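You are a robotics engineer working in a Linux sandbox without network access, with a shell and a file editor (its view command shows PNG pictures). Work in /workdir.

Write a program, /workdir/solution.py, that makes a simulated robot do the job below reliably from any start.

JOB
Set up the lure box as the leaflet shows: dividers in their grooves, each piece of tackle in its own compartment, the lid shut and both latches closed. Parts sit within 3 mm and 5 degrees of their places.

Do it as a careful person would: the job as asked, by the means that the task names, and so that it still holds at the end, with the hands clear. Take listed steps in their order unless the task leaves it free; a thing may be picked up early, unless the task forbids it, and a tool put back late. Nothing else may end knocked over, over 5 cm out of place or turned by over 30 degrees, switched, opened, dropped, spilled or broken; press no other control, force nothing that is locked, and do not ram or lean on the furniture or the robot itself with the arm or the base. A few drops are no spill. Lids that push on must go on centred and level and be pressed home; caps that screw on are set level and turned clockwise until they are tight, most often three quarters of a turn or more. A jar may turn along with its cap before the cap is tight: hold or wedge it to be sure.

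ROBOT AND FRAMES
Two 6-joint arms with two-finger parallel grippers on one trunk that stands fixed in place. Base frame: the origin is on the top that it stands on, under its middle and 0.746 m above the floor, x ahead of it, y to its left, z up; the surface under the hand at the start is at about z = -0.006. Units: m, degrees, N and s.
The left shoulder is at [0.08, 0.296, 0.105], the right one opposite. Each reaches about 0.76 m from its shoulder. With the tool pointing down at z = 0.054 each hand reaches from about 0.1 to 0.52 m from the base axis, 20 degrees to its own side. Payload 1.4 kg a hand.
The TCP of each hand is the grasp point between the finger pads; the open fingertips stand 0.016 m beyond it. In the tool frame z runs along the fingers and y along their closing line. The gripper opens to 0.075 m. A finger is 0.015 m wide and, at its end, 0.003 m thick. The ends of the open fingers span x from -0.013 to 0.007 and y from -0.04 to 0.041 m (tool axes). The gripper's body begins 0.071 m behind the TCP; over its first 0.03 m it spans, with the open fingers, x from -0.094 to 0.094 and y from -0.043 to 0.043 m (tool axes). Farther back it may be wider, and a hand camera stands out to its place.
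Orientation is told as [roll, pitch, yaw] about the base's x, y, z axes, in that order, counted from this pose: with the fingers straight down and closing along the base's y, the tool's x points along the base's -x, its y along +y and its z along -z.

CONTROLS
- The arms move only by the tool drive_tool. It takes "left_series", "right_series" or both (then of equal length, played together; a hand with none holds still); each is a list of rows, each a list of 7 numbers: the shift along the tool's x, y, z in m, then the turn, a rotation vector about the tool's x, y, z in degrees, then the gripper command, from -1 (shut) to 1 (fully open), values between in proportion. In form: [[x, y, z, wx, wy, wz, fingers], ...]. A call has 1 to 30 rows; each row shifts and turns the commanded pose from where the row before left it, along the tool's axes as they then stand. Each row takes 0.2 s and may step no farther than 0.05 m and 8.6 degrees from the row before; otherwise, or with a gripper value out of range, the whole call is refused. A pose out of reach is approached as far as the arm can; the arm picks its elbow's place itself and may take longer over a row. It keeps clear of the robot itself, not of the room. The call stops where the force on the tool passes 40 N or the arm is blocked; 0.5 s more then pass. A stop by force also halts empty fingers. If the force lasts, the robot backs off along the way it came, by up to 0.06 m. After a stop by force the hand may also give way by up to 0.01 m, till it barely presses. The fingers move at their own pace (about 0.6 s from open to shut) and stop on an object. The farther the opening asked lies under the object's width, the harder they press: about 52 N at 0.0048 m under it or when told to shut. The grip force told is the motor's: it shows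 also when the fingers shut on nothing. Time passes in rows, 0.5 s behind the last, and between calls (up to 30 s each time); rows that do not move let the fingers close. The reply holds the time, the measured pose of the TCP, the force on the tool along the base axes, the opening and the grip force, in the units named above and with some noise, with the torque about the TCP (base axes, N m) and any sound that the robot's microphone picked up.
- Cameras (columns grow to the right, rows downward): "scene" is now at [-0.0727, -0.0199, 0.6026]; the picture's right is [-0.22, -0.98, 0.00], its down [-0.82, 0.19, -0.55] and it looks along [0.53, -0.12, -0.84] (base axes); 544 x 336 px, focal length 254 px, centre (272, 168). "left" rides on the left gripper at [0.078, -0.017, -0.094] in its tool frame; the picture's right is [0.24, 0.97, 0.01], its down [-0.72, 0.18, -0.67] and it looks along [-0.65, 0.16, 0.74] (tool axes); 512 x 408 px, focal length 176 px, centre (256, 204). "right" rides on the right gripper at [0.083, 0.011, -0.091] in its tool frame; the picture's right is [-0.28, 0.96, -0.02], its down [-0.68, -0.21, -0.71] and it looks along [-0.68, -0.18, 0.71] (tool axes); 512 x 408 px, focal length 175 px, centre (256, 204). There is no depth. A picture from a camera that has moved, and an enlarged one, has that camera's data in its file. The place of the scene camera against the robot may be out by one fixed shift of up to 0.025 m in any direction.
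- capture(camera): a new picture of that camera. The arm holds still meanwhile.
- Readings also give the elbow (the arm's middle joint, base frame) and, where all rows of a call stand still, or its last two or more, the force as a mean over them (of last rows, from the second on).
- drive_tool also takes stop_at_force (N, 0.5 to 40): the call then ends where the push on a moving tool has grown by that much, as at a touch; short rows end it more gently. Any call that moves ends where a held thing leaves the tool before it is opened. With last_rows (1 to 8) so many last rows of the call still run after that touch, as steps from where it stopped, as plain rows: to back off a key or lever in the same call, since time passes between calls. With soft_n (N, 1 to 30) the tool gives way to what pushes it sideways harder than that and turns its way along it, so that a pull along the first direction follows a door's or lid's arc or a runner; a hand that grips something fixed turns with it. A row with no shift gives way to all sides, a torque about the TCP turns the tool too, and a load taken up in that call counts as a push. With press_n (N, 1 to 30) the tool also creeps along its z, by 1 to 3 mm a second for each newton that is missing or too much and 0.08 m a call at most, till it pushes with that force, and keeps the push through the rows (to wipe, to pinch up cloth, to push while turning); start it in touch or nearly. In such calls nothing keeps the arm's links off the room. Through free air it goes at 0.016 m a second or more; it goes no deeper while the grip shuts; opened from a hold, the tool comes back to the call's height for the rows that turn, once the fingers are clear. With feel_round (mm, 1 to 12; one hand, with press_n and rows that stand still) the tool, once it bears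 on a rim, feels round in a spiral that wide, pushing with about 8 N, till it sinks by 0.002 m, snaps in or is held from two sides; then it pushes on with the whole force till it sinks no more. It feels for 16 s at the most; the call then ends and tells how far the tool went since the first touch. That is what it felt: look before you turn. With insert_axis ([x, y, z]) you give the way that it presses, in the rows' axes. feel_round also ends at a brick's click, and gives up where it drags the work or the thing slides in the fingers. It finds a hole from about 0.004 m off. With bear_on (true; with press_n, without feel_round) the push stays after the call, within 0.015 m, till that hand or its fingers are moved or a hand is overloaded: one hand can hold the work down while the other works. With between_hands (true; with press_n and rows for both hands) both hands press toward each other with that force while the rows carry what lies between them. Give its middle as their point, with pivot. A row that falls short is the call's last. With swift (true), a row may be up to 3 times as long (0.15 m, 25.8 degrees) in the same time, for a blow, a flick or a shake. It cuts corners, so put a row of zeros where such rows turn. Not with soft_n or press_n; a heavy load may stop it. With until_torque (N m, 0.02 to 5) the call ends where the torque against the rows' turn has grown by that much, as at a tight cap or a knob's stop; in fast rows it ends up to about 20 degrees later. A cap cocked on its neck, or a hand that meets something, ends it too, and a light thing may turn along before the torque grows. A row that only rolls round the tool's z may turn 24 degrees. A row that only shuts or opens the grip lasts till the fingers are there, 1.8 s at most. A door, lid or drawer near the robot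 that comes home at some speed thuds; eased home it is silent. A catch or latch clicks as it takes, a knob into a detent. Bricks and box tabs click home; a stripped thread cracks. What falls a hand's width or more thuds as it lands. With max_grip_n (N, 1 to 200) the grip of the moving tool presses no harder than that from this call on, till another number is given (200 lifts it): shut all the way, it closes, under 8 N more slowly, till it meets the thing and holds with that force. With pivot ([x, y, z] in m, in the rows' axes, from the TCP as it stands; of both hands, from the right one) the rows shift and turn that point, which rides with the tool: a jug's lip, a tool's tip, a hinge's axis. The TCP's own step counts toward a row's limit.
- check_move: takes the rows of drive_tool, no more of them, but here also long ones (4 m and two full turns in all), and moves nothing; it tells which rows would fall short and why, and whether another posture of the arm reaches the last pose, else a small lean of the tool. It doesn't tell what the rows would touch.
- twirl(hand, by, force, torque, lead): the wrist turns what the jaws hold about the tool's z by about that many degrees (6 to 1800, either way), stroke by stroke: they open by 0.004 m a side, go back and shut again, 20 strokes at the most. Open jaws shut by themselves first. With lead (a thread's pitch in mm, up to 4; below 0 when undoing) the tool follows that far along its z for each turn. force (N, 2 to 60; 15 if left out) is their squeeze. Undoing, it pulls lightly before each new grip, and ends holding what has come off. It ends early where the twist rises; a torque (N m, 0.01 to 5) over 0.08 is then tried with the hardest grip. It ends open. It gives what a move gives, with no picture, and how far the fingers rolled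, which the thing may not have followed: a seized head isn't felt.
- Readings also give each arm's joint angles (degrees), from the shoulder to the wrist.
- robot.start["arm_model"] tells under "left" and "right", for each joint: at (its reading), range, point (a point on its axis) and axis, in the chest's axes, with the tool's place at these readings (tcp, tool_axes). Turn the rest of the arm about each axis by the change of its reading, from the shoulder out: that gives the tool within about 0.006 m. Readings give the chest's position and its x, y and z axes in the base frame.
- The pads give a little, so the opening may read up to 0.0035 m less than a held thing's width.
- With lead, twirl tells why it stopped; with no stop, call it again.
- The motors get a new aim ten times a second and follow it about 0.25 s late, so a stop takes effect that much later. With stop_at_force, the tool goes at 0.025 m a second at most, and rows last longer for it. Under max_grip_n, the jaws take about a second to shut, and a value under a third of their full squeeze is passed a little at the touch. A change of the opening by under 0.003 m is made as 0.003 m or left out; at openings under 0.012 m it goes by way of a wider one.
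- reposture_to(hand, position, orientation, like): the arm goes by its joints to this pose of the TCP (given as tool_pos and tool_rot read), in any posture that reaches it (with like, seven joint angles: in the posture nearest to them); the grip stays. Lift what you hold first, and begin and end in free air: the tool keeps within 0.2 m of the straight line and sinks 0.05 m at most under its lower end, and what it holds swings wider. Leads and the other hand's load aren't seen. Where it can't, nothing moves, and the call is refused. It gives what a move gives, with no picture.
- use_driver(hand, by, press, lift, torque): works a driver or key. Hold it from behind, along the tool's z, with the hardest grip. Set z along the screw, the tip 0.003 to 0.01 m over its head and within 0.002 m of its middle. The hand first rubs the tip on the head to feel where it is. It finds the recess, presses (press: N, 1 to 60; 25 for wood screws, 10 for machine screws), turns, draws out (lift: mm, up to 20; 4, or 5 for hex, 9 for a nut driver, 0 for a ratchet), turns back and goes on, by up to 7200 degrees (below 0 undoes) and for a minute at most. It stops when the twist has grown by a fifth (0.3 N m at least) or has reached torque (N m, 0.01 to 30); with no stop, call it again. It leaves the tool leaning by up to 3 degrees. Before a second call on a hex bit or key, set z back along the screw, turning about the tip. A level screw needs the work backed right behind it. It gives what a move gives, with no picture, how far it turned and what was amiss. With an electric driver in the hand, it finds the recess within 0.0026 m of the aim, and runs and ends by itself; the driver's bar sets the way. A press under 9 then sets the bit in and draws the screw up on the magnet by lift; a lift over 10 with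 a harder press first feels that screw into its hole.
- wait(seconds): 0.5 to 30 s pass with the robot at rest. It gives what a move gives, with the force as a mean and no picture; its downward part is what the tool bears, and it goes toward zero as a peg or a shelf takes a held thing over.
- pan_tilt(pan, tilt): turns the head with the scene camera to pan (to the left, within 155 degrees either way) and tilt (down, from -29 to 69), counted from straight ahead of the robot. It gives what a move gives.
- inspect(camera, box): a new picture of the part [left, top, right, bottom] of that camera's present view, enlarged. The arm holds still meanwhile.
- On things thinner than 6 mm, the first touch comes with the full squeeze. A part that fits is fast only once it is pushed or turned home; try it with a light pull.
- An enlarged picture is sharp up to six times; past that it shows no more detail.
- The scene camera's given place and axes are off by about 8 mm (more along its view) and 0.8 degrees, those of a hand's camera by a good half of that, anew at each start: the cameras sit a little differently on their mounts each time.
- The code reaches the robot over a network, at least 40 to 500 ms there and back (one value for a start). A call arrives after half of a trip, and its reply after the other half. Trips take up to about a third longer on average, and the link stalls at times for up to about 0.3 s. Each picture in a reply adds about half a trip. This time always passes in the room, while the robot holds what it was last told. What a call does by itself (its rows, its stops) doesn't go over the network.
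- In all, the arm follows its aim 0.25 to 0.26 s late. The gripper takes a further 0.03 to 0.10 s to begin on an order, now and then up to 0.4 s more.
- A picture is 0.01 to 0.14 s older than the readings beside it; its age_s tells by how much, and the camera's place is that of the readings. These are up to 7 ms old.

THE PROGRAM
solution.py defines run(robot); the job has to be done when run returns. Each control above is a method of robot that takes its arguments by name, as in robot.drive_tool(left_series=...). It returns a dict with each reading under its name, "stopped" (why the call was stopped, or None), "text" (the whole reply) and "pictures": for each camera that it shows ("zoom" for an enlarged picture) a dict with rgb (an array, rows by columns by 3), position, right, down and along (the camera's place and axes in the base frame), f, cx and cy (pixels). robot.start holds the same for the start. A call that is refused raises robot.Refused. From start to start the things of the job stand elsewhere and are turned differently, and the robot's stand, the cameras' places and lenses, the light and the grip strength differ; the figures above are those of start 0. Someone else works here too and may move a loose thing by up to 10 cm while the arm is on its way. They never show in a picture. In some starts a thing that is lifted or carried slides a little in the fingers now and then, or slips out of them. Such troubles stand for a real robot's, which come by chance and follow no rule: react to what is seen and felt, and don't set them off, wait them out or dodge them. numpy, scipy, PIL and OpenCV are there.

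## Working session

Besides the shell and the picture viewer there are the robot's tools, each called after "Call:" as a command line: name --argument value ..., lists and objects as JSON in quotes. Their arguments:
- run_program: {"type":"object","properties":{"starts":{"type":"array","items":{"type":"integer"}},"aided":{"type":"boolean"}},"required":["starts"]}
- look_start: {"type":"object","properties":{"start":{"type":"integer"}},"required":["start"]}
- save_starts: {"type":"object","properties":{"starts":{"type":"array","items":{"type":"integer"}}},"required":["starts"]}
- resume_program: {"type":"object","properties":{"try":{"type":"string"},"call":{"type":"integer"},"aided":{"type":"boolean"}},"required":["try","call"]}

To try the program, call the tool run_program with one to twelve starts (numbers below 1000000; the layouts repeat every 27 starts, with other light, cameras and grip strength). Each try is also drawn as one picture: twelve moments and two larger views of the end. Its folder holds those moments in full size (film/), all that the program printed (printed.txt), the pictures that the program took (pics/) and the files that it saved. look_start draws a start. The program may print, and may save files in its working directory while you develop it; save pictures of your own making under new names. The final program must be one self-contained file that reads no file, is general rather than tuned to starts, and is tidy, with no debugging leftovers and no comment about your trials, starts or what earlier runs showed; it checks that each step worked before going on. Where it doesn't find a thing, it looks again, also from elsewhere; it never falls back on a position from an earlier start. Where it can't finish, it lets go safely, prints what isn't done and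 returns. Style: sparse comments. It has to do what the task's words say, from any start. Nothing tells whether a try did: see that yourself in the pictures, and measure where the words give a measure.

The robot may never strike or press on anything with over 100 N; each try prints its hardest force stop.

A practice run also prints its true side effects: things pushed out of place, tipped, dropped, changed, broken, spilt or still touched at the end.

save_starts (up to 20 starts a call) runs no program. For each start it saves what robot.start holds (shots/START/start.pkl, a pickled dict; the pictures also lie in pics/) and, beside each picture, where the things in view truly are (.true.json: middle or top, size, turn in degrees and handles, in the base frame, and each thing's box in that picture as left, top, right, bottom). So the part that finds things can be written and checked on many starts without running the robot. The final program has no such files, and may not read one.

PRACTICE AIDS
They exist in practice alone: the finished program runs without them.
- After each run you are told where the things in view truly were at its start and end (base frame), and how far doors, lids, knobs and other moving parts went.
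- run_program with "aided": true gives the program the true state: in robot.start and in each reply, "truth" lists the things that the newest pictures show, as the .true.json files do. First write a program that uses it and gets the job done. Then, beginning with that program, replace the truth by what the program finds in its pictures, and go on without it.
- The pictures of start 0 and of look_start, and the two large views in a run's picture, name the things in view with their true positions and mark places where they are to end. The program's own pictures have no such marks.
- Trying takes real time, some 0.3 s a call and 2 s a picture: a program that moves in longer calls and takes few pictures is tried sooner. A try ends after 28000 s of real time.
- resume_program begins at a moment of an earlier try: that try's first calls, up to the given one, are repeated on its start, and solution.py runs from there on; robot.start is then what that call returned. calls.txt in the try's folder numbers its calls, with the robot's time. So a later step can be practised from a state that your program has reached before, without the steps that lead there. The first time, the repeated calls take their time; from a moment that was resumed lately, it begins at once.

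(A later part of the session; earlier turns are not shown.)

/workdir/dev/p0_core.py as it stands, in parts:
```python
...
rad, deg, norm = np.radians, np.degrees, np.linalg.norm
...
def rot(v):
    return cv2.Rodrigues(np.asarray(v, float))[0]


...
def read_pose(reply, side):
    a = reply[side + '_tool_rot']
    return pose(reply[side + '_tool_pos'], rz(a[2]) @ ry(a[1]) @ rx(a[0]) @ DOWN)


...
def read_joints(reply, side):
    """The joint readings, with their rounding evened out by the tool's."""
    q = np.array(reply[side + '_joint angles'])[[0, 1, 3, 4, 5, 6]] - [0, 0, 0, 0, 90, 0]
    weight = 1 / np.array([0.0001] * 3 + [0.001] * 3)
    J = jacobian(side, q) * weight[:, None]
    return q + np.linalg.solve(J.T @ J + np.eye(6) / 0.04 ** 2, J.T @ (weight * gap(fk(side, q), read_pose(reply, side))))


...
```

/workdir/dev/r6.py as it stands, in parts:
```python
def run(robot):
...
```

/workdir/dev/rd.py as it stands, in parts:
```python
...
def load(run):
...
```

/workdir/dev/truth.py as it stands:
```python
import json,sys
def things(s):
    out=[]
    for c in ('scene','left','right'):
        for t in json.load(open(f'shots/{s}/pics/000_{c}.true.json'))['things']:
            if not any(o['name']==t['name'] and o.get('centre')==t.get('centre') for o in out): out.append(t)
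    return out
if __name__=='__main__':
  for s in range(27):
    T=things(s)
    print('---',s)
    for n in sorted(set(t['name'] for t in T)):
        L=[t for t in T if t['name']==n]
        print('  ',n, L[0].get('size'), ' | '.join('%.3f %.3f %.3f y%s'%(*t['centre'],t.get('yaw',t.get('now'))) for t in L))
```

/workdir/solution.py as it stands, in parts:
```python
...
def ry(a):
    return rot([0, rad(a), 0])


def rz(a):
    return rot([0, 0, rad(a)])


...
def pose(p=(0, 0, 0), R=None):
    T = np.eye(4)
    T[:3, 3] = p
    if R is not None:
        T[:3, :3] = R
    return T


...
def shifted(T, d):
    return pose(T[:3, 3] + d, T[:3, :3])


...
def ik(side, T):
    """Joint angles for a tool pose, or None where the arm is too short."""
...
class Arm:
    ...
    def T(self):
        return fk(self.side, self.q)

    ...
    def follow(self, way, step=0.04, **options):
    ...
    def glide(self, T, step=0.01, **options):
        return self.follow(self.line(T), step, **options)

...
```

```bash
cd /workdir && cat dev/p4_rig.py dev/logwrap.py dev/r6.py dev/lib.py dev/rd.py
```

```text
# ---------------------------------------------------------------- the robot: calibration, arms, cameras

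class Trouble(Exception):
    """A step that did not work."""


class Calibration:
    """What is known of the box's pose and of the errors of the joints and cameras, refined picture by picture."""

    BOX, SCENE, ARM = slice(0, 4), slice(4, 13), {'left': slice(13, 28), 'right': slice(28, 43)}
    JITTER = np.array([0.1] * 6 + [0.0003] * 3 + [0.002] * 3)

    def __init__(self, start):
        arm = [1.5] * 6 + [0.12, 0.12, 0.5] + [0.006] * 3 + [0.007] * 3
        self.cov = np.diag(np.square([0.05, 0.05, 0.007, 0.2] + [0.014] * 3 + [0.006] * 3 + [0.012] * 3 + arm + arm))
        self.x, self.rough_box = np.zeros(len(self.cov)), pose([0, 0, -0.006])
        self.mount = {side: inv(fk(side, read_joints(start, side))) @ camera_pose(start['pictures'][side])
                      for side in ARM_BASE}

    def box(self, x=None):
        b = (self.x if x is None else x)[self.BOX]
        return nudged(self.rough_box, [b[0], b[1], b[2], 0, 0, b[3]])

    def joint_errors(self, side, torques, x=None):
        a = (self.x if x is None else x)[self.ARM[side]]
        return a[:6] + np.r_[0, a[6:9], 0, 0] * torques + np.array([0, 0, 0, 0.18, 0.1, 0]) * np.tanh(torques / 0.1)

    def hand_camera(self, side, x=None):
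        return nudged(self.mount[side], (self.x if x is None else x)[self.ARM[side]][9:])

    def camera(self, view, x=None, jitter=np.zeros(12)):
        x = self.x if x is None else x
        if view.camera == 'scene':
            s = x[self.SCENE]
            return nudged(shifted(view.told, s[:3]) @ nudged(pose(), s[3:]), jitter[6:])
        q = view.q + self.joint_errors(view.camera, view.torques, x) + jitter[:6]
        return nudged(fk(view.camera, q) @ self.hand_camera(view.camera, x), jitter[6:])

    def loosen_box(self, shift, turn):
        self.cov[self.BOX, self.BOX] += np.diag(np.square([shift, shift, 0, rad(turn)]))

    def learn(self, view, place, bands, reach, least):
        """Takes in one picture of a known shape; place(x, jitter) is its pose in the camera."""
        n = len(self.x)
        prior = np.diag(np.r_[np.zeros(n), self.JITTER ** 2])
        prior[:n, :n] = self.cov
        step, cov, quality = fit_bands([(view, lambda y: place(self.x + y[:n], y[n:]), bands)], prior, reach)
        if quality > least:
            self.x, self.cov = self.x + step[:n], cov[:n, :n]
            view.T = self.camera(view, jitter=step[n:])
        return quality

    def learn_box(self, view, bands, reach, least=0.4):
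        return self.learn(view, lambda x, jitter: inv(self.camera(view, x, jitter)) @ self.box(x), bands, reach, least)


class Space:
    """Where one arm is free to be, with its fingers opened to width and a load (balls in the tool's frame)."""

    def __init__(self, side, blocks, width, load=None):
        self.side, self.solids = side, Solids(blocks)
        parts = hand_parts(side, width)
        self.hand = np.vstack(parts[:2] + [p + [0, 0, 0, 0.001] for p in parts[2:4]] +
                              [p + [0, 0, 0, 0.004] for p in parts[4:]] + ([] if load is None else [load]))
        self.frame = Solids(FRAME)

    def clearance(self, q):
        T, (wrist, forearm, upper) = link_parts(self.side, q)
        hand = np.vstack([moved(T, self.hand), wrist + [0, 0, 0, 0.005]])
        room = min(self.solids.clearance(hand), self.frame.clearance(hand) - SELF_GAP)
        if room < 0:
            return room
        a, d = upper[0, :3], upper[-1, :3] - upper[0, :3]
        nearest = a + np.clip((hand[:, :3] - a) @ d / (d @ d), 0, 1)[:, None] * d
        return min(room, (norm(hand[:, :3] - nearest, axis=1) - hand[:, 3]).min() - 0.036 - SELF_GAP,
                   self.solids.clearance(np.vstack([forearm, upper[1:]])) - 0.005, self.frame.clearance(forearm) - SELF_GAP)

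    def passes(self, a, b, need):
        """Whether the straight way between two joint settings keeps need(q) clear."""
        length, s = np.abs(b - a) @ [0.01, 0.01, 0.008, 0.005, 0.004, 0.0025] + 1e-9, 0.0
        while s < length:
            q = a + (b - a) * s / length
            room = self.clearance(q)
            if room < need(q):
                return False
            s += max(0.008, room)
        return True

    def route(self, a, b, margin=0.015):
        """Joint waypoints from a to b, or None. Near its ends the way may be as tight as they are."""
        ends = [(q, fk(self.side, q), self.clearance(q) - 0.002) for q in (a, b)]

        def need(q):
            p = fk(self.side, q)[:3, 3]
            return min(margin, *(room + 0.15 * norm(p - T[:3, 3]) for _, T, room in ends))

        if self.passes(a, b, need):
            return [a, b]
        rng = np.random.default_rng(1)
        trees = [[(a, None)], [(b, None)]]
        low = np.array([min(a[0], b[0]) - 25, -50, 40, 0, -50, -115])
        high = np.array([max(a[0], b[0]) + 25, 60, 130, 86, 50, 115])
        for turn in range(500):
            goal, tips = np.clip(rng.uniform(low, high), Q_LOW + 4, Q_HIGH - 4), [None, None]
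            for k in (turn % 2, 1 - turn % 2):
                node = min(trees[k], key=lambda n: np.abs(n[0] - goal) @ [2, 2, 2, 1, 1, 0.5])
                while node[0] is not goal:
                    d = goal - node[0]
                    q = goal if np.abs(d).max() <= 15 else node[0] + d * 15 / np.abs(d).max()
                    if not self.passes(q, node[0], need):
                        break
                    node = (q, node)
                    trees[k].append(node)
                tips[k], goal = node, node[0]
            if tips[0][0] is tips[1][0]:
                halves = [[], []]
                for half, node in zip(halves, tips):
                    while node:
                        half.append(node[0])
                        node = node[1]
                return self.shortened(halves[0][::-1] + halves[1][1:], need, rng)
        return None

    def shortened(self, way, need, rng):
        for _ in range(25):
            i, j = np.sort(rng.integers(len(way), size=2))
            if j > i + 1 and self.passes(way[i], way[j], need):
                way[i:j + 1] = np.linspace(way[i], way[j], j - i + 1)
        return way


SELF_GAP = 0.006


class Arm:
    """One arm. Poses and joint angles are true ones; the errors of the readings and the friction are made up for."""

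    PLAY = np.array([0.18, 0.05, 0.0, 0.03, 0.08, 0.05])

    def __init__(self, rig, side):
        self.rig, self.side = rig, side
        self.command = read_pose(rig.reply, side)
        self.read = read_joints(rig.reply, side)
        self.aim, self.links, self.sense = self.read.copy(), self.read.copy(), np.zeros(6)
        self.extra_lead, self.opening = np.zeros((3, 6)), OPEN
        self.update()

    def update(self):
        reply = self.rig.reply
        self.read, self.width = read_joints(reply, self.side), reply[self.side + '_gripper_width']
        self.links = np.clip(self.links, self.read - self.PLAY, self.read + self.PLAY)
        self.torques = weight_torques(self.side, self.read)

    @property
    def q(self):
        return self.links + self.rig.known.joint_errors(self.side, self.torques)

    @property
    def T(self):
        return fk(self.side, self.q)

    def solve(self, T, margin=1.0):
        q = ik(self.side, T)
        if q is None:
            return None
        read = q - self.rig.known.joint_errors(self.side, np.array([0, 8, 5.5, 0.1, 0, 0]))
        return q if (read > Q_LOW + margin).all() and (read < Q_HIGH - margin).all() and read[2] > 21 + margin else None

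    def aim_for(self, q, sense):
        """The joint command under which the arm, coming in these senses, rests at q."""
        torques = weight_torques(self.side, q)
        friction = np.array([0.4, 0.3, 0.2, 0.6, 0.5, 0.55]) + np.array([0, 0.1, 0.12, 0.35, 0.5, 0]) * np.abs(torques)
        sag = np.array([0, 0.02, 0.02, 0.3, 0.55, 0]) * torques
        return (q - self.rig.known.joint_errors(self.side, torques) + sense * (friction + self.PLAY) - sag +
                self.extra_lead[sense.astype(int), range(6)])

    def send(self, aims, step=0.04, rest=1, **options):
        """Drives through joint commands. Returns why the call was stopped, or None."""
        poses, last, before = [], self.aim, self.command
        for aim in aims:
            aim = np.clip(aim, np.maximum(Q_LOW + 0.1, [-180, -180, 18, -180, -180, -180]), Q_HIGH - 0.1)
            for n in range(1, 400):
                part = [fk(self.side, q) for q in np.linspace(last, aim, n + 1)[1:]]
                moves = np.array([gap(A, B) for A, B in zip([before] + part, part)])
                if norm(moves[:, :3], axis=1).max() < step and deg(norm(moves[:, 3:], axis=1)).max() < min(8.3, step * 300):
                    break
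            poses, last, before = poses + part, aim, part[-1]
        poses += [before] * rest
        for first in range(0, len(poses), 30):
            batch = poses[first:first + 30]
            steps = [inv(A) @ B for A, B in zip([self.command] + batch, batch)]
            rows = [np.r_[D[:3, 3], deg(rotvec(D[:3, :3])), 2 * self.opening / OPEN - 1].tolist() for D in steps]
            reply = self.rig.call('drive_tool', **{self.side + '_series': rows}, **options)
            short = re.search(r'as far as the arm can: rows? (\d+)', reply['text'])
            if reply['stopped']:
                self.command, self.aim, self.sense = read_pose(reply, self.side), self.read.copy(), np.zeros(6)
                return reply['stopped']
            if short:
                self.command = batch[int(short.group(1)) - 1]
                aim = ik(self.side, self.command)
                self.aim = self.read.copy() if aim is None else aim
                return 'out of reach'
            self.command = batch[-1]
        self.aim = last
        return None

    def follow(self, way, step=0.04, **options):
        aims, last = [], self.q
        for q in way:
            going = np.abs(q - last) > 0.06
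            self.sense = np.where(going, np.sign(q - last), self.sense)
            last = np.where(going, q, last)
            aims.append(self.aim_for(q, self.sense))
        return self.send(aims, step, **options)

    def line(self, T):
        start = self.T
        move = gap(start, T)
        n = int(max(norm(move[:3]) / 0.008, deg(norm(move[3:])) / 3)) + 1
        way = [self.solve(nudged(start, move * k / n), -3.0) for k in range(1, n + 1)]
        if any(q is None for q in way):
            raise Trouble('a straight move leaves the reach of the arm')
        return way

    def glide(self, T, step=0.01, **options):
        return self.follow(self.line(T), step, **options)

    def settle(self, T, within=0.0007, tries=5):
        """Works off what the friction has left of a move. Returns the distance that remains."""
        for attempt in range(tries + 1):
            miss = gap(self.T, T)
            if attempt == tries or (norm(miss[:3]) < within and norm(miss[3:]) < within * 15):
                return norm(miss[:3])
            weight = np.array([1, 1, 1, 0.08, 0.08, 0.08])
            J = jacobian(self.side, self.q) * weight[:, None]
            moving = np.ones(6, bool)
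            for least in (0.05, 0.1, None):
                turn = np.linalg.solve((J * moving).T @ (J * moving) + np.eye(6) * 0.0004 ** 2, (J * moving).T @ (weight * miss))
                if least:
                    moving &= np.abs(turn) > least
            sense = np.where(moving, np.sign(turn), self.sense)
            aim = np.where(sense == self.sense, self.aim + turn, self.aim_for(self.q + turn, sense) - 0.15 * sense)
            self.sense = sense
            if self.send([aim]):
                return norm(gap(self.T, T)[:3])

    def set_fingers(self, opening, force=None):
        self.opening = float(np.clip(opening, 0, OPEN))
        self.send([], rest=1, **({} if force is None else {'max_grip_n': force}))
        for _ in range(3):
            before = self.width
            if abs(before - self.opening) < 0.001:
                break
            self.send([], rest=2)
            if abs(self.width - before) < 0.0005:
                break


class Rig:
    def __init__(self, robot):
        self.robot, self.reply = robot, robot.start
        self.known = Calibration(robot.start)
        self.arms = {side: Arm(self, side) for side in ('right', 'left')}
        self.lenses = dict(robot.start['pictures'])
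        self.sounds = []

    def call(self, name, **arguments):
        reply = getattr(self.robot, name)(**arguments)
        if reply.get('heard'):
            self.sounds.append(str(reply['heard']))
        if 'right_tool_pos' in reply:
            self.reply = reply
            for arm in self.arms.values():
                arm.update()
        return reply

    def view(self, camera, pic):
        view = View(pic, None)
        view.camera, view.told = camera, camera_pose(pic)
        if camera != 'scene':
            view.q, view.torques = self.arms[camera].links, self.arms[camera].torques
        view.T = self.known.camera(view)
        for side, arm in self.arms.items():
            for k, part in enumerate(body_parts(side, arm.q, arm.width)):
                if side != camera or k != 6:
                    view.hide(part, 0.002 if side == camera and k < 6 else 0.008)
        for solid in FRAME:
            view.hide(corners(solid))
        return view

    def wide(self, camera):
        self.lenses[camera] = self.call('capture', camera=camera)['pictures'][camera]
        return self.view(camera, self.lenses[camera])

    def turn_head(self, pan, tilt):
        self.call('pan_tilt', pan=float(np.clip(pan, -150, 150)), tilt=float(np.clip(tilt, 0, 68)))
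        return self.wide('scene')

    def close_up(self, camera, points, tiles=1):
        """An enlarged picture of these points, put together from up to so many tiles."""
        whole = self.view(camera, self.lenses[camera])
        left, top, w, h = cv2.boundingRect(whole.paint(np.zeros_like(whole.hidden), points))
        if w < 2 or h < 2:
            return self.wide(camera)
        span, middle = np.array([w, h]), np.array([left + w / 2, top + h / 2])
        grids = [np.array([i, j]) for i in (1, 2, 3) for j in (1, 2, 3) if i * j <= tiles]
        grid = min(grids, key=lambda g: max(1 / 6, ((span / g + 4) / whole.size).max()) * g.prod() ** 0.15)
        share = np.clip(((span / grid + 4) / whole.size).max(), 1 / 6, 1)
        size = np.round(whole.size * share).astype(int)
        total = np.minimum((size - 4) * grid + 4, whole.size)
        corner = np.clip(np.round(middle - total / 2), 0, whole.size - total).astype(int)
        mosaic = None
        for i, j in np.ndindex(*grid):
            at = corner + (total - size) * [i, j] // np.maximum(grid - 1, 1)
            tile = self.call('inspect', camera=camera, box=np.r_[at, at + size].tolist())['pictures']['zoom']
            if mosaic is None:
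                shape = tuple((total * tile['f'] / whole.f).astype(int))
                mosaic, filled = dict(tile, rgb=np.zeros(shape[::-1] + (3,), np.float32)), np.zeros(shape[::-1], bool)
            A = np.float32([[1, 0, mosaic['cx'] - tile['cx']], [0, 1, mosaic['cy'] - tile['cy']]])
            rgb = cv2.warpAffine(np.float32(tile['rgb']), A, shape, borderMode=cv2.BORDER_REPLICATE)
            here = cv2.warpAffine(np.ones(tile['rgb'].shape[:2], np.float32), A, shape) > 0.01
            if (here & filled).any():
                rgb *= (mosaic['rgb'][here & filled].mean(0) + 1) / (rgb[here & filled].mean(0) + 1)
            mosaic['rgb'][here] = rgb[here]
            filled |= here
        return self.view(camera, mosaic)


class Logged:
    def __init__(self, robot):
        import pickle
        self._r, self.start, self.Refused, self.n = robot, robot.start, robot.Refused, 0
        self._f = open('log.pkl', 'wb'); self._p = pickle
        self._put('start', {}, robot.start)

    def _put(self, name, kw, r):
        d = dict(r)
        d['pictures'] = {k: {a: b for a, b in v.items() if a != 'rgb'} for k, v in r.get('pictures', {}).items()}
        self._p.dump((self.n, name, kw, d), self._f); self._f.flush()

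    def note(self, name, **kw):
        self._p.dump((self.n, 'note:' + name, kw, {}), self._f); self._f.flush()

    def __getattr__(self, name):
        def call(**kw):
            self.n += 1
            r = getattr(self._r, name)(**kw)
            self._put(name, kw, r)
            return r
        return call

def run(robot):
    robot = Logged(robot); rig=Rig(robot)
    for arm in rig.arms.values():
        T=arm.T; az=arm.q[0]
        arm.glide(shifted(T,[0,0,0.03]),0.03)
        q=ik(arm.side,pose([T[0,3],T[1,3],0.32],rz(az)@ry(-50)@rz(-az)@T[:3,:3]))
        print(arm.follow([q,np.array([az,-45,100,50,0,0.])]), q.round())
    for pan,tilt in ((-10,57),(-60,52),(45,57),(-25,35),(0,68)): rig.turn_head(pan,tilt)
    R=rig.arms['right']; R.follow([np.array([-110,-45,100,50,0,0.])])
    for pan,tilt in ((-10,57),(-55,52)): rig.turn_head(pan,tilt)
    if abs(robot.start['head pan, tilt'][0]+12.8)<0.05:
        R.follow([np.array([0,-10,100,70,0,0.])]); S=Space('right',[block(pose(),[-2,-2,-1],[2,2,-0.006])],OPEN); rng=np.random.default_rng(0); n=0
        while n<260:
            q=rng.uniform([-60,-60,70,20,-60,-115],[110,50,170,87,60,115]); c=S.clearance(q); T=fk('right',q)
            if -0.02<c<0.025 and S.solids.clearance(moved(T,S.hand))>max(0.01,c+0.001) and T[2,2]<-0.6:
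                rows=[];A=R.command
                for qq in np.linspace(R.aim,q,4)[1:]:
                    Bq=fk('right',qq); D=inv(A)@Bq; A=Bq; rows.append(np.r_[D[:3,3],deg(rotvec(D[:3,:3])),1].tolist())
                robot.check_move(right_series=rows); robot.note('check',q=q); n+=1
import glob,sys
sys.path.insert(0,'/workdir/dev')
from rd import *
from mont import mont
import truth
exec(compile(''.join(open(f).read() for f in sorted(glob.glob('/workdir/dev/p[0-9]*_*.py'))),'parts','exec'))

def rect(v,o,a,b,ra,rb,s=5000,gamma=0.6):
    A,Bb=np.meshgrid(np.arange(ra[0],ra[1],1/s),np.arange(rb[1],rb[0],-1/s))
    im=(255*(sample(v.rgb,v.project(np.array(o)+A[...,None]*np.array(a)+Bb[...,None]*np.array(b)))[:,:,::-1]/255)**gamma).astype('u1').copy()
    st=0.01 if s<9000 else 0.005
    for i in range(int(np.ceil(ra[0]/st)),int(ra[1]/st)+1):
        x=int(round((i*st-ra[0])*s)); cv2.putText(im,'%d'%round(i*st*1e3),(x-8,10),0,0.35,(0,0,255))
        for j in range(int(np.ceil(rb[0]/st)),int(rb[1]/st)+1):
            y=int(round((rb[1]-j*st)*s)); cv2.circle(im,(x,y),1,(0,255,255),-1); cv2.putText(im,'%d'%round(j*st*1e3),(0,y+3),0,0.35,(0,0,255))
    return im

def plot(series,w=400,h=220,title=''):
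    im=np.full((h,w,3),255,np.uint8); X=np.concatenate([s[0] for s in series]); Y=np.concatenate([s[1] for s in series])
    x0,x1,y0,y1=X.min(),X.max()+1e-9,Y.min(),Y.max()+1e-9; f=lambda x,y:(int(40+(x-x0)/(x1-x0)*(w-50)),int(h-18-(y-y0)/(y1-y0)*(h-36)))
    if y0<0<y1: cv2.line(im,f(x0,0),f(x1,0),(200,200,200))
    for s,c in zip(series,[(255,0,0),(0,0,255),(0,150,0),(0,150,200),(200,0,200),(0,0,0)]*9):
        for a in zip(*s): cv2.circle(im,f(*a),2,c,-1)
    for t,p in (('%.2f'%y0,(0,h-18)),('%.2f'%y1,(0,22)),('%.2f'%x0,(40,h-3)),('%.2f'%x1,(w-45,h-3)),(title,(60,11))): cv2.putText(im,t,p,0,0.38,(0,0,0))
    return im
import pickle, glob, cv2, numpy as np, os
np.set_printoptions(precision=4,suppress=True,linewidth=170)
class P(dict):
    def __missing__(s,k):
        if k=='rgb': s['rgb']=cv2.imread(s['file'])[:,:,::-1].copy(); return s['rgb']
        raise KeyError(k)
def load(run):
    out=[]; d0=f'/workdir/runs/{run}'
    files=sorted((f for f in glob.glob(d0+'/pics/*.png') if not os.path.basename(f).startswith('000_')),key=lambda f:int(os.path.basename(f).split('_')[0])); i=0
    last=None
    with open(d0+'/log.pkl','rb') as f:
        while True:
            try: n,nm,kw,d=pickle.load(f)
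            except Exception: break
            if 'left_tool_pos' in d: last=d
            for c in list(d.get('pictures',{})):
                p=P(d['pictures'][c]); p['camera']=kw.get('camera',c); p['n']=n; p['reading']=last; p['kind']=c
                if nm=='start': p['file']=f'{d0}/pics/000_{c}.png'
                else: p['file']=files[i] if i<len(files) else None; i+=1
                d['pictures'][c]=p
            out.append((n,nm,kw,d))
    return out
def pics(L): return [p for n,nm,kw,d in L for p in d.get('pictures',{}).values()]
```

```bash
cd /workdir; cat dev/truth.py dev/layouts.py dev/mont.py dev/fake.py; ls runs | head -50; cat shots/0/pics/000_scene.true.json 2>/dev/null | head -c 3500; ls shots | head -80 | tr '\n' ' '
```

```text
import json,sys
def things(s):
    out=[]
    for c in ('scene','left','right'):
        for t in json.load(open(f'shots/{s}/pics/000_{c}.true.json'))['things']:
            if not any(o['name']==t['name'] and o.get('centre')==t.get('centre') for o in out): out.append(t)
    return out
if __name__=='__main__':
  for s in range(27):
    T=things(s)
    print('---',s)
    for n in sorted(set(t['name'] for t in T)):
        L=[t for t in T if t['name']==n]
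        print('  ',n, L[0].get('size'), ' | '.join('%.3f %.3f %.3f y%s'%(*t['centre'],t.get('yaw',t.get('now'))) for t in L))
from lib import *
import pickle,os
S=sorted(int(s) for s in os.listdir('/workdir/shots'))
def boxof(T):
    t=[t for t in T if t['name']=='lure box']
    return pose([*t[0]['centre'][:2],t[0]['foot_top_z'][0]],rz(t[0]['yaw']))@pose([0,0.002,0]) if t else None
TT={s:truth.things(s) for s in S}
out={}
for s in S:
    B=boxof(TT[s])
    if B is None: print('nobox',s); continue
    items=[]
    for s2 in [s]+[k for k in S if k%27==s%27 and k!=s]:
        B2=boxof(TT[s2])
        if B2 is None: continue
        for t in TT[s2]:
            if 'size' not in t or t['name']=='lure box': continue
            P=B@inv(B2)@pose(t['centre'],rz(t['yaw']))
            n={'divider':6,'round bobber':2,'small crankbait':3}.get(t['name'],1); same=[p for nm,p in items if nm==t['name']]
            if len(same)<n and all(norm(p[:3,3]-P[:3,3])>0.02 for p in same): items.append((t['name'],P))
    out[s]=dict(B=B,items=items)
pickle.dump(out,open('dev/layouts.pkl','wb'))
ims=[]
for s in [s for s in out if s>=108][:40]:
    o=out[s]; im=np.full((300,220,3),255,np.uint8); B=o['B']
    px=lambda p:(int(60+p[0]*190),int(115-p[1]*190))
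    for b in ARM_BASE.values(): cv2.circle(im,px(b),int(.5*190),(200,200,200)); cv2.circle(im,px(b),6,(0,0,0),-1)
    cv2.circle(im,px([0,0]),7,(90,90,90),-1)
    cv2.fillConvexPoly(im,np.array([px(apply(B,[x,y,0])) for x,y in((-.135,-.085),(.135,-.085),(.135,.085),(-.135,.085))]),(60,90,60))
    cv2.polylines(im,[np.array([px(apply(B,[x,y,0])) for x,y in((-.135,.2),(.135,.2),(.135,.085),(-.135,.085))])],1,(160,190,160))
    for nm,P in o['items']:
        if nm=='divider': cv2.line(im,px(apply(P,[0,-.04,0])),px(apply(P,[0,.04,0])),(0,0,0))
        elif 'crank' in nm: cv2.line(im,px(apply(P,[-.035,0,0])),px(apply(P,[.035,0,0])),(0,120,255),2)
        elif 'block' not in nm: cv2.circle(im,px(P[:3,3]),5 if 'spool' in nm else 3,(0,0,255) if 'bob' in nm else (255,0,0) if 'tub' in nm else (255,0,255),-1)
    cv2.putText(im,'%d n%d'%(s,len(o['items'])),(2,12),0,0.4,(0,0,0)); ims.append(im)
mont(ims,8,'pics/a.png')
d=lambda p,side: np.hypot(*(p[:2]-ARM_BASE[side][:2]))
for nm in ('divider','crank','tub','bobber','spool'):
    print(nm,np.percentile([max([min(d(P[:3,3],'right'),d(P[:3,3],'left')) for n,P in o['items'] if nm in n] or [0]) for o in out.values()],[25,50,75,90,97,100]).round(3),
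      'min',np.percentile([min([d(P[:3,3],'right') for n,P in o['items'] if nm in n] or [1]) for o in out.values()],[0,3,10,25]).round(3))
print('div right',np.percentile([max([d(P[:3,3],'right') for n,P in o['items'] if 'divider' in n] or [0]) for o in out.values()],[25,50,75,90,97,100]).round(3))
pl=[[x,y,0] for x in(-.11,.088) for y in(-.042,.042)]
print('box',np.percentile([max(d(p,'right') for p in apply(o['B'],pl)) for o in out.values()],[0,25,50,75,90,97,100]).round(3),np.percentile([min(d(p,'right') for p in apply(o['B'],pl)) for o in out.values()],[0,3,25,50,100]).round(3))
print('base in box frame',np.array([apply(inv(o['B']),ARM_BASE['right'])[:2] for o in out.values()]).round(2).tolist())
import sys, cv2, numpy as np
def mont(ims, cols, out, s=1):
    h=max(i.shape[0] for i in ims); w=max(i.shape[1] for i in ims)
    rows=(len(ims)+cols-1)//cols
    M=np.zeros((rows*h,cols*w,3),np.uint8)
    for k,i in enumerate(ims):
        M[k//cols*h:k//cols*h+i.shape[0],k%cols*w:k%cols*w+i.shape[1]]=i
    if s!=1: M=cv2.resize(M,None,fx=s,fy=s,interpolation=cv2.INTER_AREA if s<1 else cv2.INTER_CUBIC)
    cv2.imwrite(out,M)
if __name__=='__main__':
    out=sys.argv[1]; cols=int(sys.argv[2]); s=float(sys.argv[3]); ims=[]
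    for f in sys.argv[4:]:
        i=cv2.imread(f); cv2.putText(i,f[-34:],(3,12),0,0.4,(0,255,255),1); ims.append(i)
    mont(ims,cols,out,s)
"""kinematic stand-in to catch unreachable poses in probes"""
import sys,pickle,importlib.util,os,numpy as np
from scipy.spatial.transform import Rotation
sp=importlib.util.spec_from_file_location('s','/workdir/solution.py'); S=importlib.util.module_from_spec(sp); sp.loader.exec_module(S)
class R:
    class Refused(Exception): pass
    def __init__(s,n):
        s.start=pickle.load(open(f'/workdir/shots/{n}/start.pkl','rb')); s.d=dict(s.start); s.T={h:S.read_pose(s.d,h) for h in('left','right')}
        os.chdir('/workdir'); sys.path.insert(0,'dev'); import truth; s.d['truth']=s.start['truth']=truth.things(n); os.chdir('/tmp')
    def drive_tool(s,**k):
        for h in s.T:
            for r in k.get(h+'_series',[]): s.T[h]=s.T[h]@S.pose(r[:3],S.rot(np.radians(r[3:6])))
            s.d[h+'_tool_pos']=list(s.T[h][:3,3]); s.d[h+'_tool_rot']=list(Rotation.from_matrix(s.T[h][:3,:3]@S.DOWN).as_euler('xyz',degrees=True))
        return dict(s.d)
    def __getattr__(s,n):
        def f(**k):
            d=dict(s.d); d['pictures']=dict(d['pictures'],zoom=d['pictures'][k.get('camera','scene')]); return d
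        return f
S.run(R(int(sys.argv[1])))
002_start1
004_start0
005_start11
005_start18
005_start21
005_start24
005_start25
005_start3
005_start4
005_start7
006_start0
007_start0
008_start0
010_start0
011_start0
011_start17
011_start21
011_start3
012_start0
015_start0
015_start108
{"time_s": 0.0, "things": [{"name": "lure box", "centre": [0.358, -0.045, 0.017], "size": [0.27, 0.177, 0.045], "yaw": 4.0, "tilt": 0, "foot_top_z": [-0.006, 0.039], "box": [216, 108, 298, 203]}, {"name": "divider", "centre": [0.463, -0.333, 0.02], "size": [0.003, 0.079, 0.039], "yaw": -30.0, "tilt": 3, "foot_top_z": [0.0, 0.039], "box": [324, 102, 350, 116]}, {"name": "divider", "centre": [0.492, -0.35, 0.02], "size": [0.003, 0.079, 0.039], "yaw": -30.0, "tilt": 3, "foot_top_z": [0.0, 0.039], "box": [326, 95, 352, 106]}, {"name": "divider", "centre": [0.522, -0.367, 0.02], "size": [0.003, 0.079, 0.039], "yaw": -30.0, "tilt": 3, "foot_top_z": [0.0, 0.039], "box": [328, 88, 353, 99]}, {"name": "divider", "centre": [0.551, -0.384, 0.02], "size": [0.003, 0.079, 0.039], "yaw": -30.0, "tilt": 3, "foot_top_z": [0.0, 0.039], "box": [330, 82, 354, 92]}, {"name": "divider", "centre": [0.581, -0.401, 0.02], "size": [0.003, 0.079, 0.039], "yaw": -30.0, "tilt": 3, "foot_top_z": [0.0, 0.039], "box": [331, 76, 356, 86]}, {"name": "divider", "centre": [0.621, -0.397, 0.02], "size": [0.003, 0.079, 0.039], "yaw": -29.0, "tilt": 3, "foot_top_z": [0.0, 0.039], "box": [326, 69, 350, 79]}, {"name": "round bobber", "centre": [0.33, -0.441, 0.011], "size": [0.031, 0.031, 0.034], "yaw": -35.0, "tilt": 0, "foot_top_z": [-0.006, 0.028], "box": [380, 131, 391, 141]}, {"name": "split shot tub", "centre": [0.531, -0.217, 0.008], "size": [0.032, 0.032, 0.028], "yaw": -176.0, "tilt": 0, "foot_top_z": [-0.006, 0.022], "box":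 [292, 97, 301, 109]}, {"name": "round bobber", "centre": [0.707, -0.245, 0.011], "size": [0.031, 0.031, 0.034], "yaw": 85.0, "tilt": 0, "foot_top_z": [-0.006, 0.028], "box": [287, 65, 295, 74]}, {"name": "swivel tub", "centre": [0.627, -0.259, 0.008], "size": [0.032, 0.032, 0.028], "yaw": 138.0, "tilt": 0, "foot_top_z": [-0.006, 0.022], "box": [296, 77, 305, 89]}, {"name": "leader spool", "centre": [0.226, -0.245, 0.003], "size": [0.056, 0.056, 0.018], "yaw": -155.0, "tilt": 0, "foot_top_z": [-0.006, 0.012], "box": [325, 168, 347, 189]}, {"name": "small crankbait", "centre": [0.168, 0.064, 0.003], "size": [0.069, 0.024, 0.018], "yaw": -3.0, "tilt": 0, "foot_top_z": [-0.006, 0.012], "box": [222, 209, 233, 236]}, {"name": "small crankbait", "centre": [0.096, 0.1, 0.003], "size": [0.069, 0.024, 0.018], "yaw": -145.0, "tilt": 0, "foot_top_z": [-0.006, 0.012], "box": [201, 243, 227, 264]}, {"name": "small crankbait", "centre": [0.101, -0.046, 0.003], "size": [0.069, 0.024, 0.018], "yaw": 1.0, "tilt": 0, "foot_top_z": [-0.006, 0.012], "box": [270, 223, 284, 252]}, {"name": "lure box lid", "centre": [0.348, 0.101, 0.105], "handles": [[0.344, 0.16, 0.175]], "moves": "turns", "axis": [-1.0, -0.07, 0.0], "pivot": [0.352, 0.044, 0.039], "now": 130.0, "shut_open": [0.0, 130.0], "box": [159, 95, 233, 196]}]}0 1 10 1009 108 109 11 110 111 112 113 114 115 116 117 118 119 12 120 121 122 123 124 125 126 127 128 129 13 130 131 132 133 134 135 136 137 138 139 14 140 141 142 143 144 145 146 147 15 16 17 18 19 2 20 21 22 23 24 25 26 27 28 3 4 40 5 54 55 6 7 8 9 
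```

Call:
run_program --starts '[0]' --aided true

```text
start 0: the program crashed; ended at 6 s after 2 calls; force stops 0; side effects: none; picture: runs/016_start0/film.png
truly, at the start (base frame, m): lure box middle [0.358, -0.045, 0.017], turned 4.0 degrees; divider middle [0.463, -0.333, 0.02], turned -30.0 degrees; divider middle [0.492, -0.35, 0.02], turned -30.0 degrees; divider middle [0.522, -0.367, 0.02], turned -30.0 degrees; divider middle [0.551, -0.384, 0.02], turned -30.0 degrees; divider middle [0.581, -0.401, 0.02], turned -30.0 degrees; divider middle [0.621, -0.397, 0.02], turned -29.0 degrees; round bobber middle [0.33, -0.441, 0.011], turned -35.0 degrees; split shot tub middle [0.531, -0.217, 0.008], turned -176.0 degrees; round bobber middle [0.707, -0.245, 0.011], turned 85.0 degrees; swivel tub middle [0.627, -0.259, 0.008], turned 138.0 degrees; leader spool middle [0.226, -0.245, 0.003], turned -155.0 degrees; small crankbait middle [0.168, 0.064, 0.003], turned -3.0 degrees; small crankbait middle [0.096, 0.1, 0.003], turned -145.0 degrees; small crankbait middle [0.101, -0.046, 0.003], turned 1.0 degrees; lure box lid middle [0.348, 0.101, 0.105], turned to 130.0 degrees (shut 0.0, open 130.0)
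truly, at the end (base frame, m): lure box middle [0.358, -0.045, 0.017], turned 4.0 degrees; divider middle [0.463, -0.333, 0.02], turned -30.0 degrees; divider middle [0.492, -0.35, 0.02], turned -30.0 degrees; divider middle [0.522, -0.367, 0.02], turned -30.0 degrees; divider middle [0.551, -0.384, 0.02], turned -30.0 degrees; divider middle [0.581, -0.401, 0.02], turned -30.0 degrees; divider middle [0.621, -0.397, 0.02], turned -29.0 degrees; round bobber middle [0.33, -0.441, 0.011], turned -35.0 degrees; split shot tub middle [0.531, -0.217, 0.008], turned -176.0 degrees; round bobber middle [0.707, -0.245, 0.011], turned 85.0 degrees; swivel tub middle [0.627, -0.259, 0.008], turned 138.0 degrees; leader spool middle [0.226, -0.245, 0.003], turned -155.0 degrees; small crankbait middle [0.168, 0.064, 0.003], turned -3.0 degrees; small crankbait middle [0.096, 0.1, 0.003], turned -145.0 degrees; small crankbait middle [0.101, -0.046, 0.003], turned 1.0 degrees; lure box lid middle [0.348, 0.101, 0.105], turned to 130.0 degrees (shut 0.0, open 130.0)
truly, parts that move: lure box lid turns from 0 (shut) to 130 (open) degrees: 130 at the start, 130 to 130 on the way, 130 at the end
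None [-52. -27.  92.  66.   0. -51.]
Traceback (most recent call last):
  File "solution.py", line 928, in run
    arm.glide(shifted(T,[0,0,0.03]),0.03)
    ~~~~~~~~~^^^^^^^^^^^^^^^^^^^^^^^^^^^^
  File "solution.py", line 798, in glide
    return self.follow(self.line(T), step, **options)
                       ~~~~~~~~~^^^
  File "solution.py", line 794, in line
    raise Trouble('a straight move leaves the reach of the arm')
<run_path>.Trouble: a straight move leaves the reach of the arm
```

```bash
cd /workdir && python3 - <<'E'
s=open('dev/r6.py').read()
s=s.replace("        arm.glide(shifted(T,[0,0,0.03]),0.03)\n","        q1=ik(arm.side,pose(T[:3,3]+[0,0,0.04],rz(az)@ry(-10)@rz(-az)@T[:3,:3]))\n").replace("arm.follow([q,np","arm.follow([q1,q,np")
open('dev/r6.py','w').write(s)
E
cat dev/p[0-4]_*.py dev/logwrap.py dev/r6.py > solution.py
```

```text
(no output)
```

Call:
run_program --starts '[0]' --aided true

```text
start 0: the program crashed; ended at 10 s after 2 calls; force stops 0; side effects: none; picture: runs/017_start0/film.png
truly, at the start (base frame, m): lure box middle [0.358, -0.045, 0.017], turned 4.0 degrees; divider middle [0.463, -0.333, 0.02], turned -30.0 degrees; divider middle [0.492, -0.35, 0.02], turned -30.0 degrees; divider middle [0.522, -0.367, 0.02], turned -30.0 degrees; divider middle [0.551, -0.384, 0.02], turned -30.0 degrees; divider middle [0.581, -0.401, 0.02], turned -30.0 degrees; divider middle [0.621, -0.397, 0.02], turned -29.0 degrees; round bobber middle [0.33, -0.441, 0.011], turned -35.0 degrees; split shot tub middle [0.531, -0.217, 0.008], turned -176.0 degrees; round bobber middle [0.707, -0.245, 0.011], turned 85.0 degrees; swivel tub middle [0.627, -0.259, 0.008], turned 138.0 degrees; leader spool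 middle [0.226, -0.245, 0.003], turned -155.0 degrees; small crankbait middle [0.168, 0.064, 0.003], turned -3.0 degrees; small crankbait middle [0.096, 0.1, 0.003], turned -145.0 degrees; small crankbait middle [0.101, -0.046, 0.003], turned 1.0 degrees; lure box lid middle [0.348, 0.101, 0.105], turned to 130.0 degrees (shut 0.0, open 130.0)
truly, at the end (base frame, m): lure box middle [0.358, -0.045, 0.017], turned 4.0 degrees; divider middle [0.463, -0.333, 0.02], turned -30.0 degrees; divider middle [0.492, -0.35, 0.02], turned -30.0 degrees; divider middle [0.522, -0.367, 0.02], turned -30.0 degrees; divider middle [0.551, -0.384, 0.02], turned -30.0 degrees; divider middle [0.581, -0.401, 0.02], turned -30.0 degrees; divider middle [0.621, -0.397, 0.02], turned -29.0 degrees; round bobber middle [0.33, -0.441, 0.011], turned -35.0 degrees; split shot tub middle [0.531, -0.217, 0.008], turned -176.0 degrees; round bobber middle [0.707, -0.245, 0.011], turned 85.0 degrees; swivel tub middle [0.627, -0.259, 0.008], turned 138.0 degrees; leader spool middle [0.226, -0.245, 0.003], turned -155.0 degrees; small crankbait middle [0.168, 0.064, 0.003], turned -3.0 degrees; small crankbait middle [0.096, 0.1, 0.003], turned -145.0 degrees; small crankbait middle [0.101, -0.046, 0.003], turned 1.0 degrees; lure box lid middle [0.348, 0.101, 0.105], turned to 130.0 degrees (shut 0.0, open 130.0)
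truly, parts that move: lure box lid turns from 0 (shut) to 130 (open) degrees: 130 at the start, 130 to 130 on the way, 130 at the end
None [-52. -27.  92.  66.   0. -51.]
Traceback (most recent call last):
  File "solution.py", line 930, in run
    print(arm.follow([q1,q,np.array([az,-45,100,50,0,0.])]), q.round())
          ~~~~~~~~~~^^^^^^^^^^^^^^^^^^^^^^^^^^^^^^^^^^^^^^^
  File "solution.py", line 786, in follow
    return self.send(aims, step, **options)
           ~~~~~~~~~^^^^^^^^^^^^^^^^^^^^^^^
  File "solution.py", line 765, in send
    reply = self.rig.call('drive_tool', **{self.side + '_series': rows}, **options)
  File "solution.py", line 840, in call
    reply = getattr(self.robot, name)(**arguments)
  File "solution.py", line 919, in call
    r = getattr(self._r, name)(**kw)
Refused: row 1 steps farther than a row can; nothing moved
```

```bash
cd /workdir && cat > /tmp/a.py <<'E'
import sys; sys.path.insert(0,'/workdir/dev')
from lib import *
import pickle
for s in (0,5,113):
    st=pickle.load(open(f'shots/{s}/start.pkl','rb'))
    for side in ('left','right'):
        print(side,st[side+'_joint angles'],ik(side,read_pose(st,side)).round(1))
for side in ('left','right'):
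    m=st['arm_model'][side]
    print(m if not isinstance(m,dict) else {k:v for k,v in m.items()})
E
python3 /tmp/a.py
```

```text
left [12.0, 24.9, 0.0, 71.4, 83.9, 89.4, 11.5] [-12.   24.8  71.5  83.9   0.6 -11.5]
right [-51.7, 3.6, 0.0, 101.0, 76.3, 90.5, -51.4] [-51.8   3.7 101.   76.2   0.5 -51.3]
left [0.6, 25.2, 0.0, 71.8, 83.2, 89.2, 0.8] [-0.6 25.2 71.8 83.2  0.8 -0.8]
right [0.6, 25.2, 0.0, 73.8, 81.7, 89.2, 0.8] [ 0.6 25.2 73.8 81.7 -0.8  0.8]
left [0.6, 25.1, 0.0, 71.8, 83.2, 89.2, 0.9] [-0.6 25.1 71.9 83.1  0.8 -0.9]
right [0.6, 25.3, 0.0, 73.7, 81.8, 89.2, 0.8] [ 0.6 25.2 73.7 81.8 -0.8  0.8]
{'at': [0.59, 25.13, 0.0, 71.79, 83.18, 89.21, 0.86], 'range': [[-148.0, 173.0], [-88.0, 118.0], [0.0, 0.0], [2.0, 175.0], [-88.0, 88.0], [2.0, 178.0], [-118.0, 118.0]], 'point': [[0.06, 0.3, -0.0409], [0.08, 0.2998, 0.0], [0.08, 0.2998, 0.0], [0.1921, 0.2986, 0.239], [0.4425, 0.2961, 0.2691], [0.4819, 0.2957, 0.195], [0.4423, 0.2956, 0.1598]], 'axis': [[0.0, 0.0, -1.0], [0.0102, 0.9999, 0.0], [0.0, 0.0, 0.0], [0.0102, 0.9999, 0.0], [0.0102, 0.9999, 0.0], [0.9999, -0.0102, -0.0018], [0.002, 0.0137, 0.9999]], 'slides': [False, False, False, False, False, False, False], 'tcp': [0.3981, 0.2936, 0.0289], 'tool_axes': [[-1.0, -0.0047, 0.002], [-0.0048, 0.9999, -0.0137], [-0.002, -0.0137, -0.9999]]}
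{'at': [0.58, 25.27, 0.0, 73.7, 81.77, 89.19, 0.76], 'range': [[-148.0, 173.0], [-88.0, 118.0], [0.0, 0.0], [2.0, 175.0], [-88.0, 88.0], [2.0, 178.0], [-118.0, 118.0]], 'point': [[0.06, -0.3, -0.0409], [0.08, -0.2998, 0.0], [0.08, -0.2998, 0.0], [0.1927, -0.2986, 0.2388], [0.444, -0.2961, 0.2598], [0.4826, -0.2957, 0.1853], [0.4426, -0.2956, 0.1506]], 'axis': [[0.0, 0.0, 1.0], [-0.0102, 0.9999, 0.0], [0.0, 0.0, 0.0], [-0.0102, 0.9999, 0.0], [-0.0102, 0.9999, 0.0], [-0.9999, -0.0102, 0.0128], [-0.013, 0.014, -0.9998]], 'slides': [False, False, False, False, False, False, False], 'tcp': [0.3969, -0.2936, 0.0202], 'tool_axes': [[-0.9999, 0.0031, 0.013], [0.0032, 0.9999, 0.014], [-0.013, 0.014, -0.9998]]}
```

```bash
cd /workdir && python3 - <<'E'
s=open('dev/p0_core.py').read()
s=s.replace("""    weight = 1 / np.array([0.0001] * 3 + [0.001] * 3)
""","""    if side == 'left':
        q *= [-1, 1, 1, 1, -1, -1]
    weight = 1 / np.array([0.0001] * 3 + [0.001] * 3)
""")
open('dev/p0_core.py','w').write(s)
E
cat > dev/fake.py <<'E'
"""kinematic stand-in to catch crashes in probes"""
import sys,pickle,importlib.util,os,numpy as np
from scipy.spatial.transform import Rotation
sp=importlib.util.spec_from_file_location('s','/workdir/solution.py'); S=importlib.util.module_from_spec(sp); sp.loader.exec_module(S)
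class R:
    class Refused(Exception): pass
    def __init__(s,n):
        s.start=pickle.load(open(f'/workdir/shots/{n}/start.pkl','rb')); s.d=dict(s.start,stopped=None,text=''); s.T={h:S.read_pose(s.d,h) for h in('left','right')}
        os.chdir('/workdir'); sys.path.insert(0,'dev'); import truth; s.d['truth']=s.start['truth']=truth.things(n); os.chdir('/tmp')
    def drive_tool(s,**k):
        for h in s.T:
            for r in k.get(h+'_series',[]):
                assert np.linalg.norm(r[:3])<=.05 and np.linalg.norm(r[3:6])<=8.6,r
                s.T[h]=s.T[h]@S.pose(r[:3],S.rot(np.radians(r[3:6]))); s.d[h+'_gripper_width']=(r[6]+1)/2*.075
            s.d[h+'_tool_pos']=list(s.T[h][:3,3]); s.d[h+'_tool_rot']=list(Rotation.from_matrix(s.T[h][:3,:3]@S.DOWN).as_euler('xyz',degrees=True))
            q=S.ik(h,s.T[h])*([-1,1,1,1,-1,-1] if h=='left' else 1); s.d[h+'_joint angles']=[q[0],q[1],0,q[2],q[3],q[4]+90,q[5]]
        return dict(s.d)
    def __getattr__(s,n):
        def f(**k):
            d=dict(s.d); d['pictures']=dict(d['pictures'],zoom=d['pictures'][k.get('camera','scene')]); return d
        return f
S.run(R(int(sys.argv[1])))
E
cat dev/p[0-4]_*.py dev/logwrap.py dev/r6.py > solution.py; time python3 dev/fake.py 0; for s in 5 113 1 2 3; do python3 dev/fake.py $s; done
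```

```text
None [-52. -27.  92.  66.   0. -51.]
None [-12. -10.  79.  61.   1. -11.]
None [ 1. -9. 78. 62. -1.  1.]
None [ -1. -10.  79.  61.   1.  -1.]
None [ 1. -9. 78. 62. -1.  1.]
None [ -1. -10.  79.  61.   1.  -1.]
None [-17.  -9.  78.  62.  -1. -16.]
None [-12. -10.  79.  61.   1. -12.]
None [ 1. -9. 78. 62. -1.  1.]
None [-11. -27.  89.  68.   1. -11.]
None [-59. -29.  94.  66.   0. -58.]
None [-10. -52. 121.  32.   3. -10.]
real	0m2.075s
user	0m2.221s
sys	0m0.046s
```

Call:
run_program --starts '[0]' --aided true

```text
start 0: the program ran to its end; ended at 91 s after 278 calls; force stops 0; side effects: none; picture: runs/018_start0/film.png
truly, at the start (base frame, m): lure box middle [0.358, -0.045, 0.017], turned 4.0 degrees; divider middle [0.463, -0.333, 0.02], turned -30.0 degrees; divider middle [0.492, -0.35, 0.02], turned -30.0 degrees; divider middle [0.522, -0.367, 0.02], turned -30.0 degrees; divider middle [0.551, -0.384, 0.02], turned -30.0 degrees; divider middle [0.581, -0.401, 0.02], turned -30.0 degrees; divider middle [0.621, -0.397, 0.02], turned -29.0 degrees; round bobber middle [0.33, -0.441, 0.011], turned -35.0 degrees; split shot tub middle [0.531, -0.217, 0.008], turned -176.0 degrees; round bobber middle [0.707, -0.245, 0.011], turned 85.0 degrees; swivel tub middle [0.627, -0.259, 0.008], turned 138.0 degrees; leader spool middle [0.226, -0.245, 0.003], turned -155.0 degrees; small crankbait middle [0.168, 0.064, 0.003], turned -3.0 degrees; small crankbait middle [0.096, 0.1, 0.003], turned -145.0 degrees; small crankbait middle [0.101, -0.046, 0.003], turned 1.0 degrees; lure box lid middle [0.348, 0.101, 0.105], turned to 130.0 degrees (shut 0.0, open 130.0)
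truly, at the end (base frame, m): lure box middle [0.358, -0.045, 0.017], turned 4.0 degrees; divider middle [0.463, -0.333, 0.02], turned -30.0 degrees; divider middle [0.492, -0.35, 0.02], turned -30.0 degrees; divider middle [0.522, -0.367, 0.02], turned -30.0 degrees; divider middle [0.551, -0.384, 0.02], turned -30.0 degrees; divider middle [0.581, -0.401, 0.02], turned -30.0 degrees; divider middle [0.621, -0.397, 0.02], turned -29.0 degrees; round bobber middle [0.33, -0.441, 0.011], turned -35.0 degrees; split shot tub middle [0.531, -0.217, 0.008], turned -176.0 degrees; round bobber middle [0.707, -0.245, 0.011], turned 85.0 degrees; swivel tub middle [0.627, -0.259, 0.008], turned 138.0 degrees; leader spool middle [0.226, -0.245, 0.003], turned -155.0 degrees; small crankbait middle [0.168, 0.064, 0.003], turned -3.0 degrees; small crankbait middle [0.101, -0.046, 0.003], turned 1.0 degrees; left lure box latch middle [0.291, -0.153, 0.022], turned to 70.0 degrees (shut 0.0, open 70.0); right lure box latch middle [0.44, -0.142, 0.022], turned to 70.0 degrees (shut 0.0, open 70.0)
truly, parts that move: lure box lid turns from 0 (shut) to 130 (open) degrees: 130 at the start, 130 to 130 on the way, 130 at the end; right lure box latch turns from 0 (shut) to 70 (open) degrees: 70 at the start, 70 to 70 on the way, 70 at the end; left lure box latch turns from 0 (shut) to 70 (open) degrees: 70 at the start, 70 to 70 on the way, 70 at the end
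None [-52. -27.  92.  66.   0. -51.]
None [-12. -10.  79.  61.   1. -11.]
```

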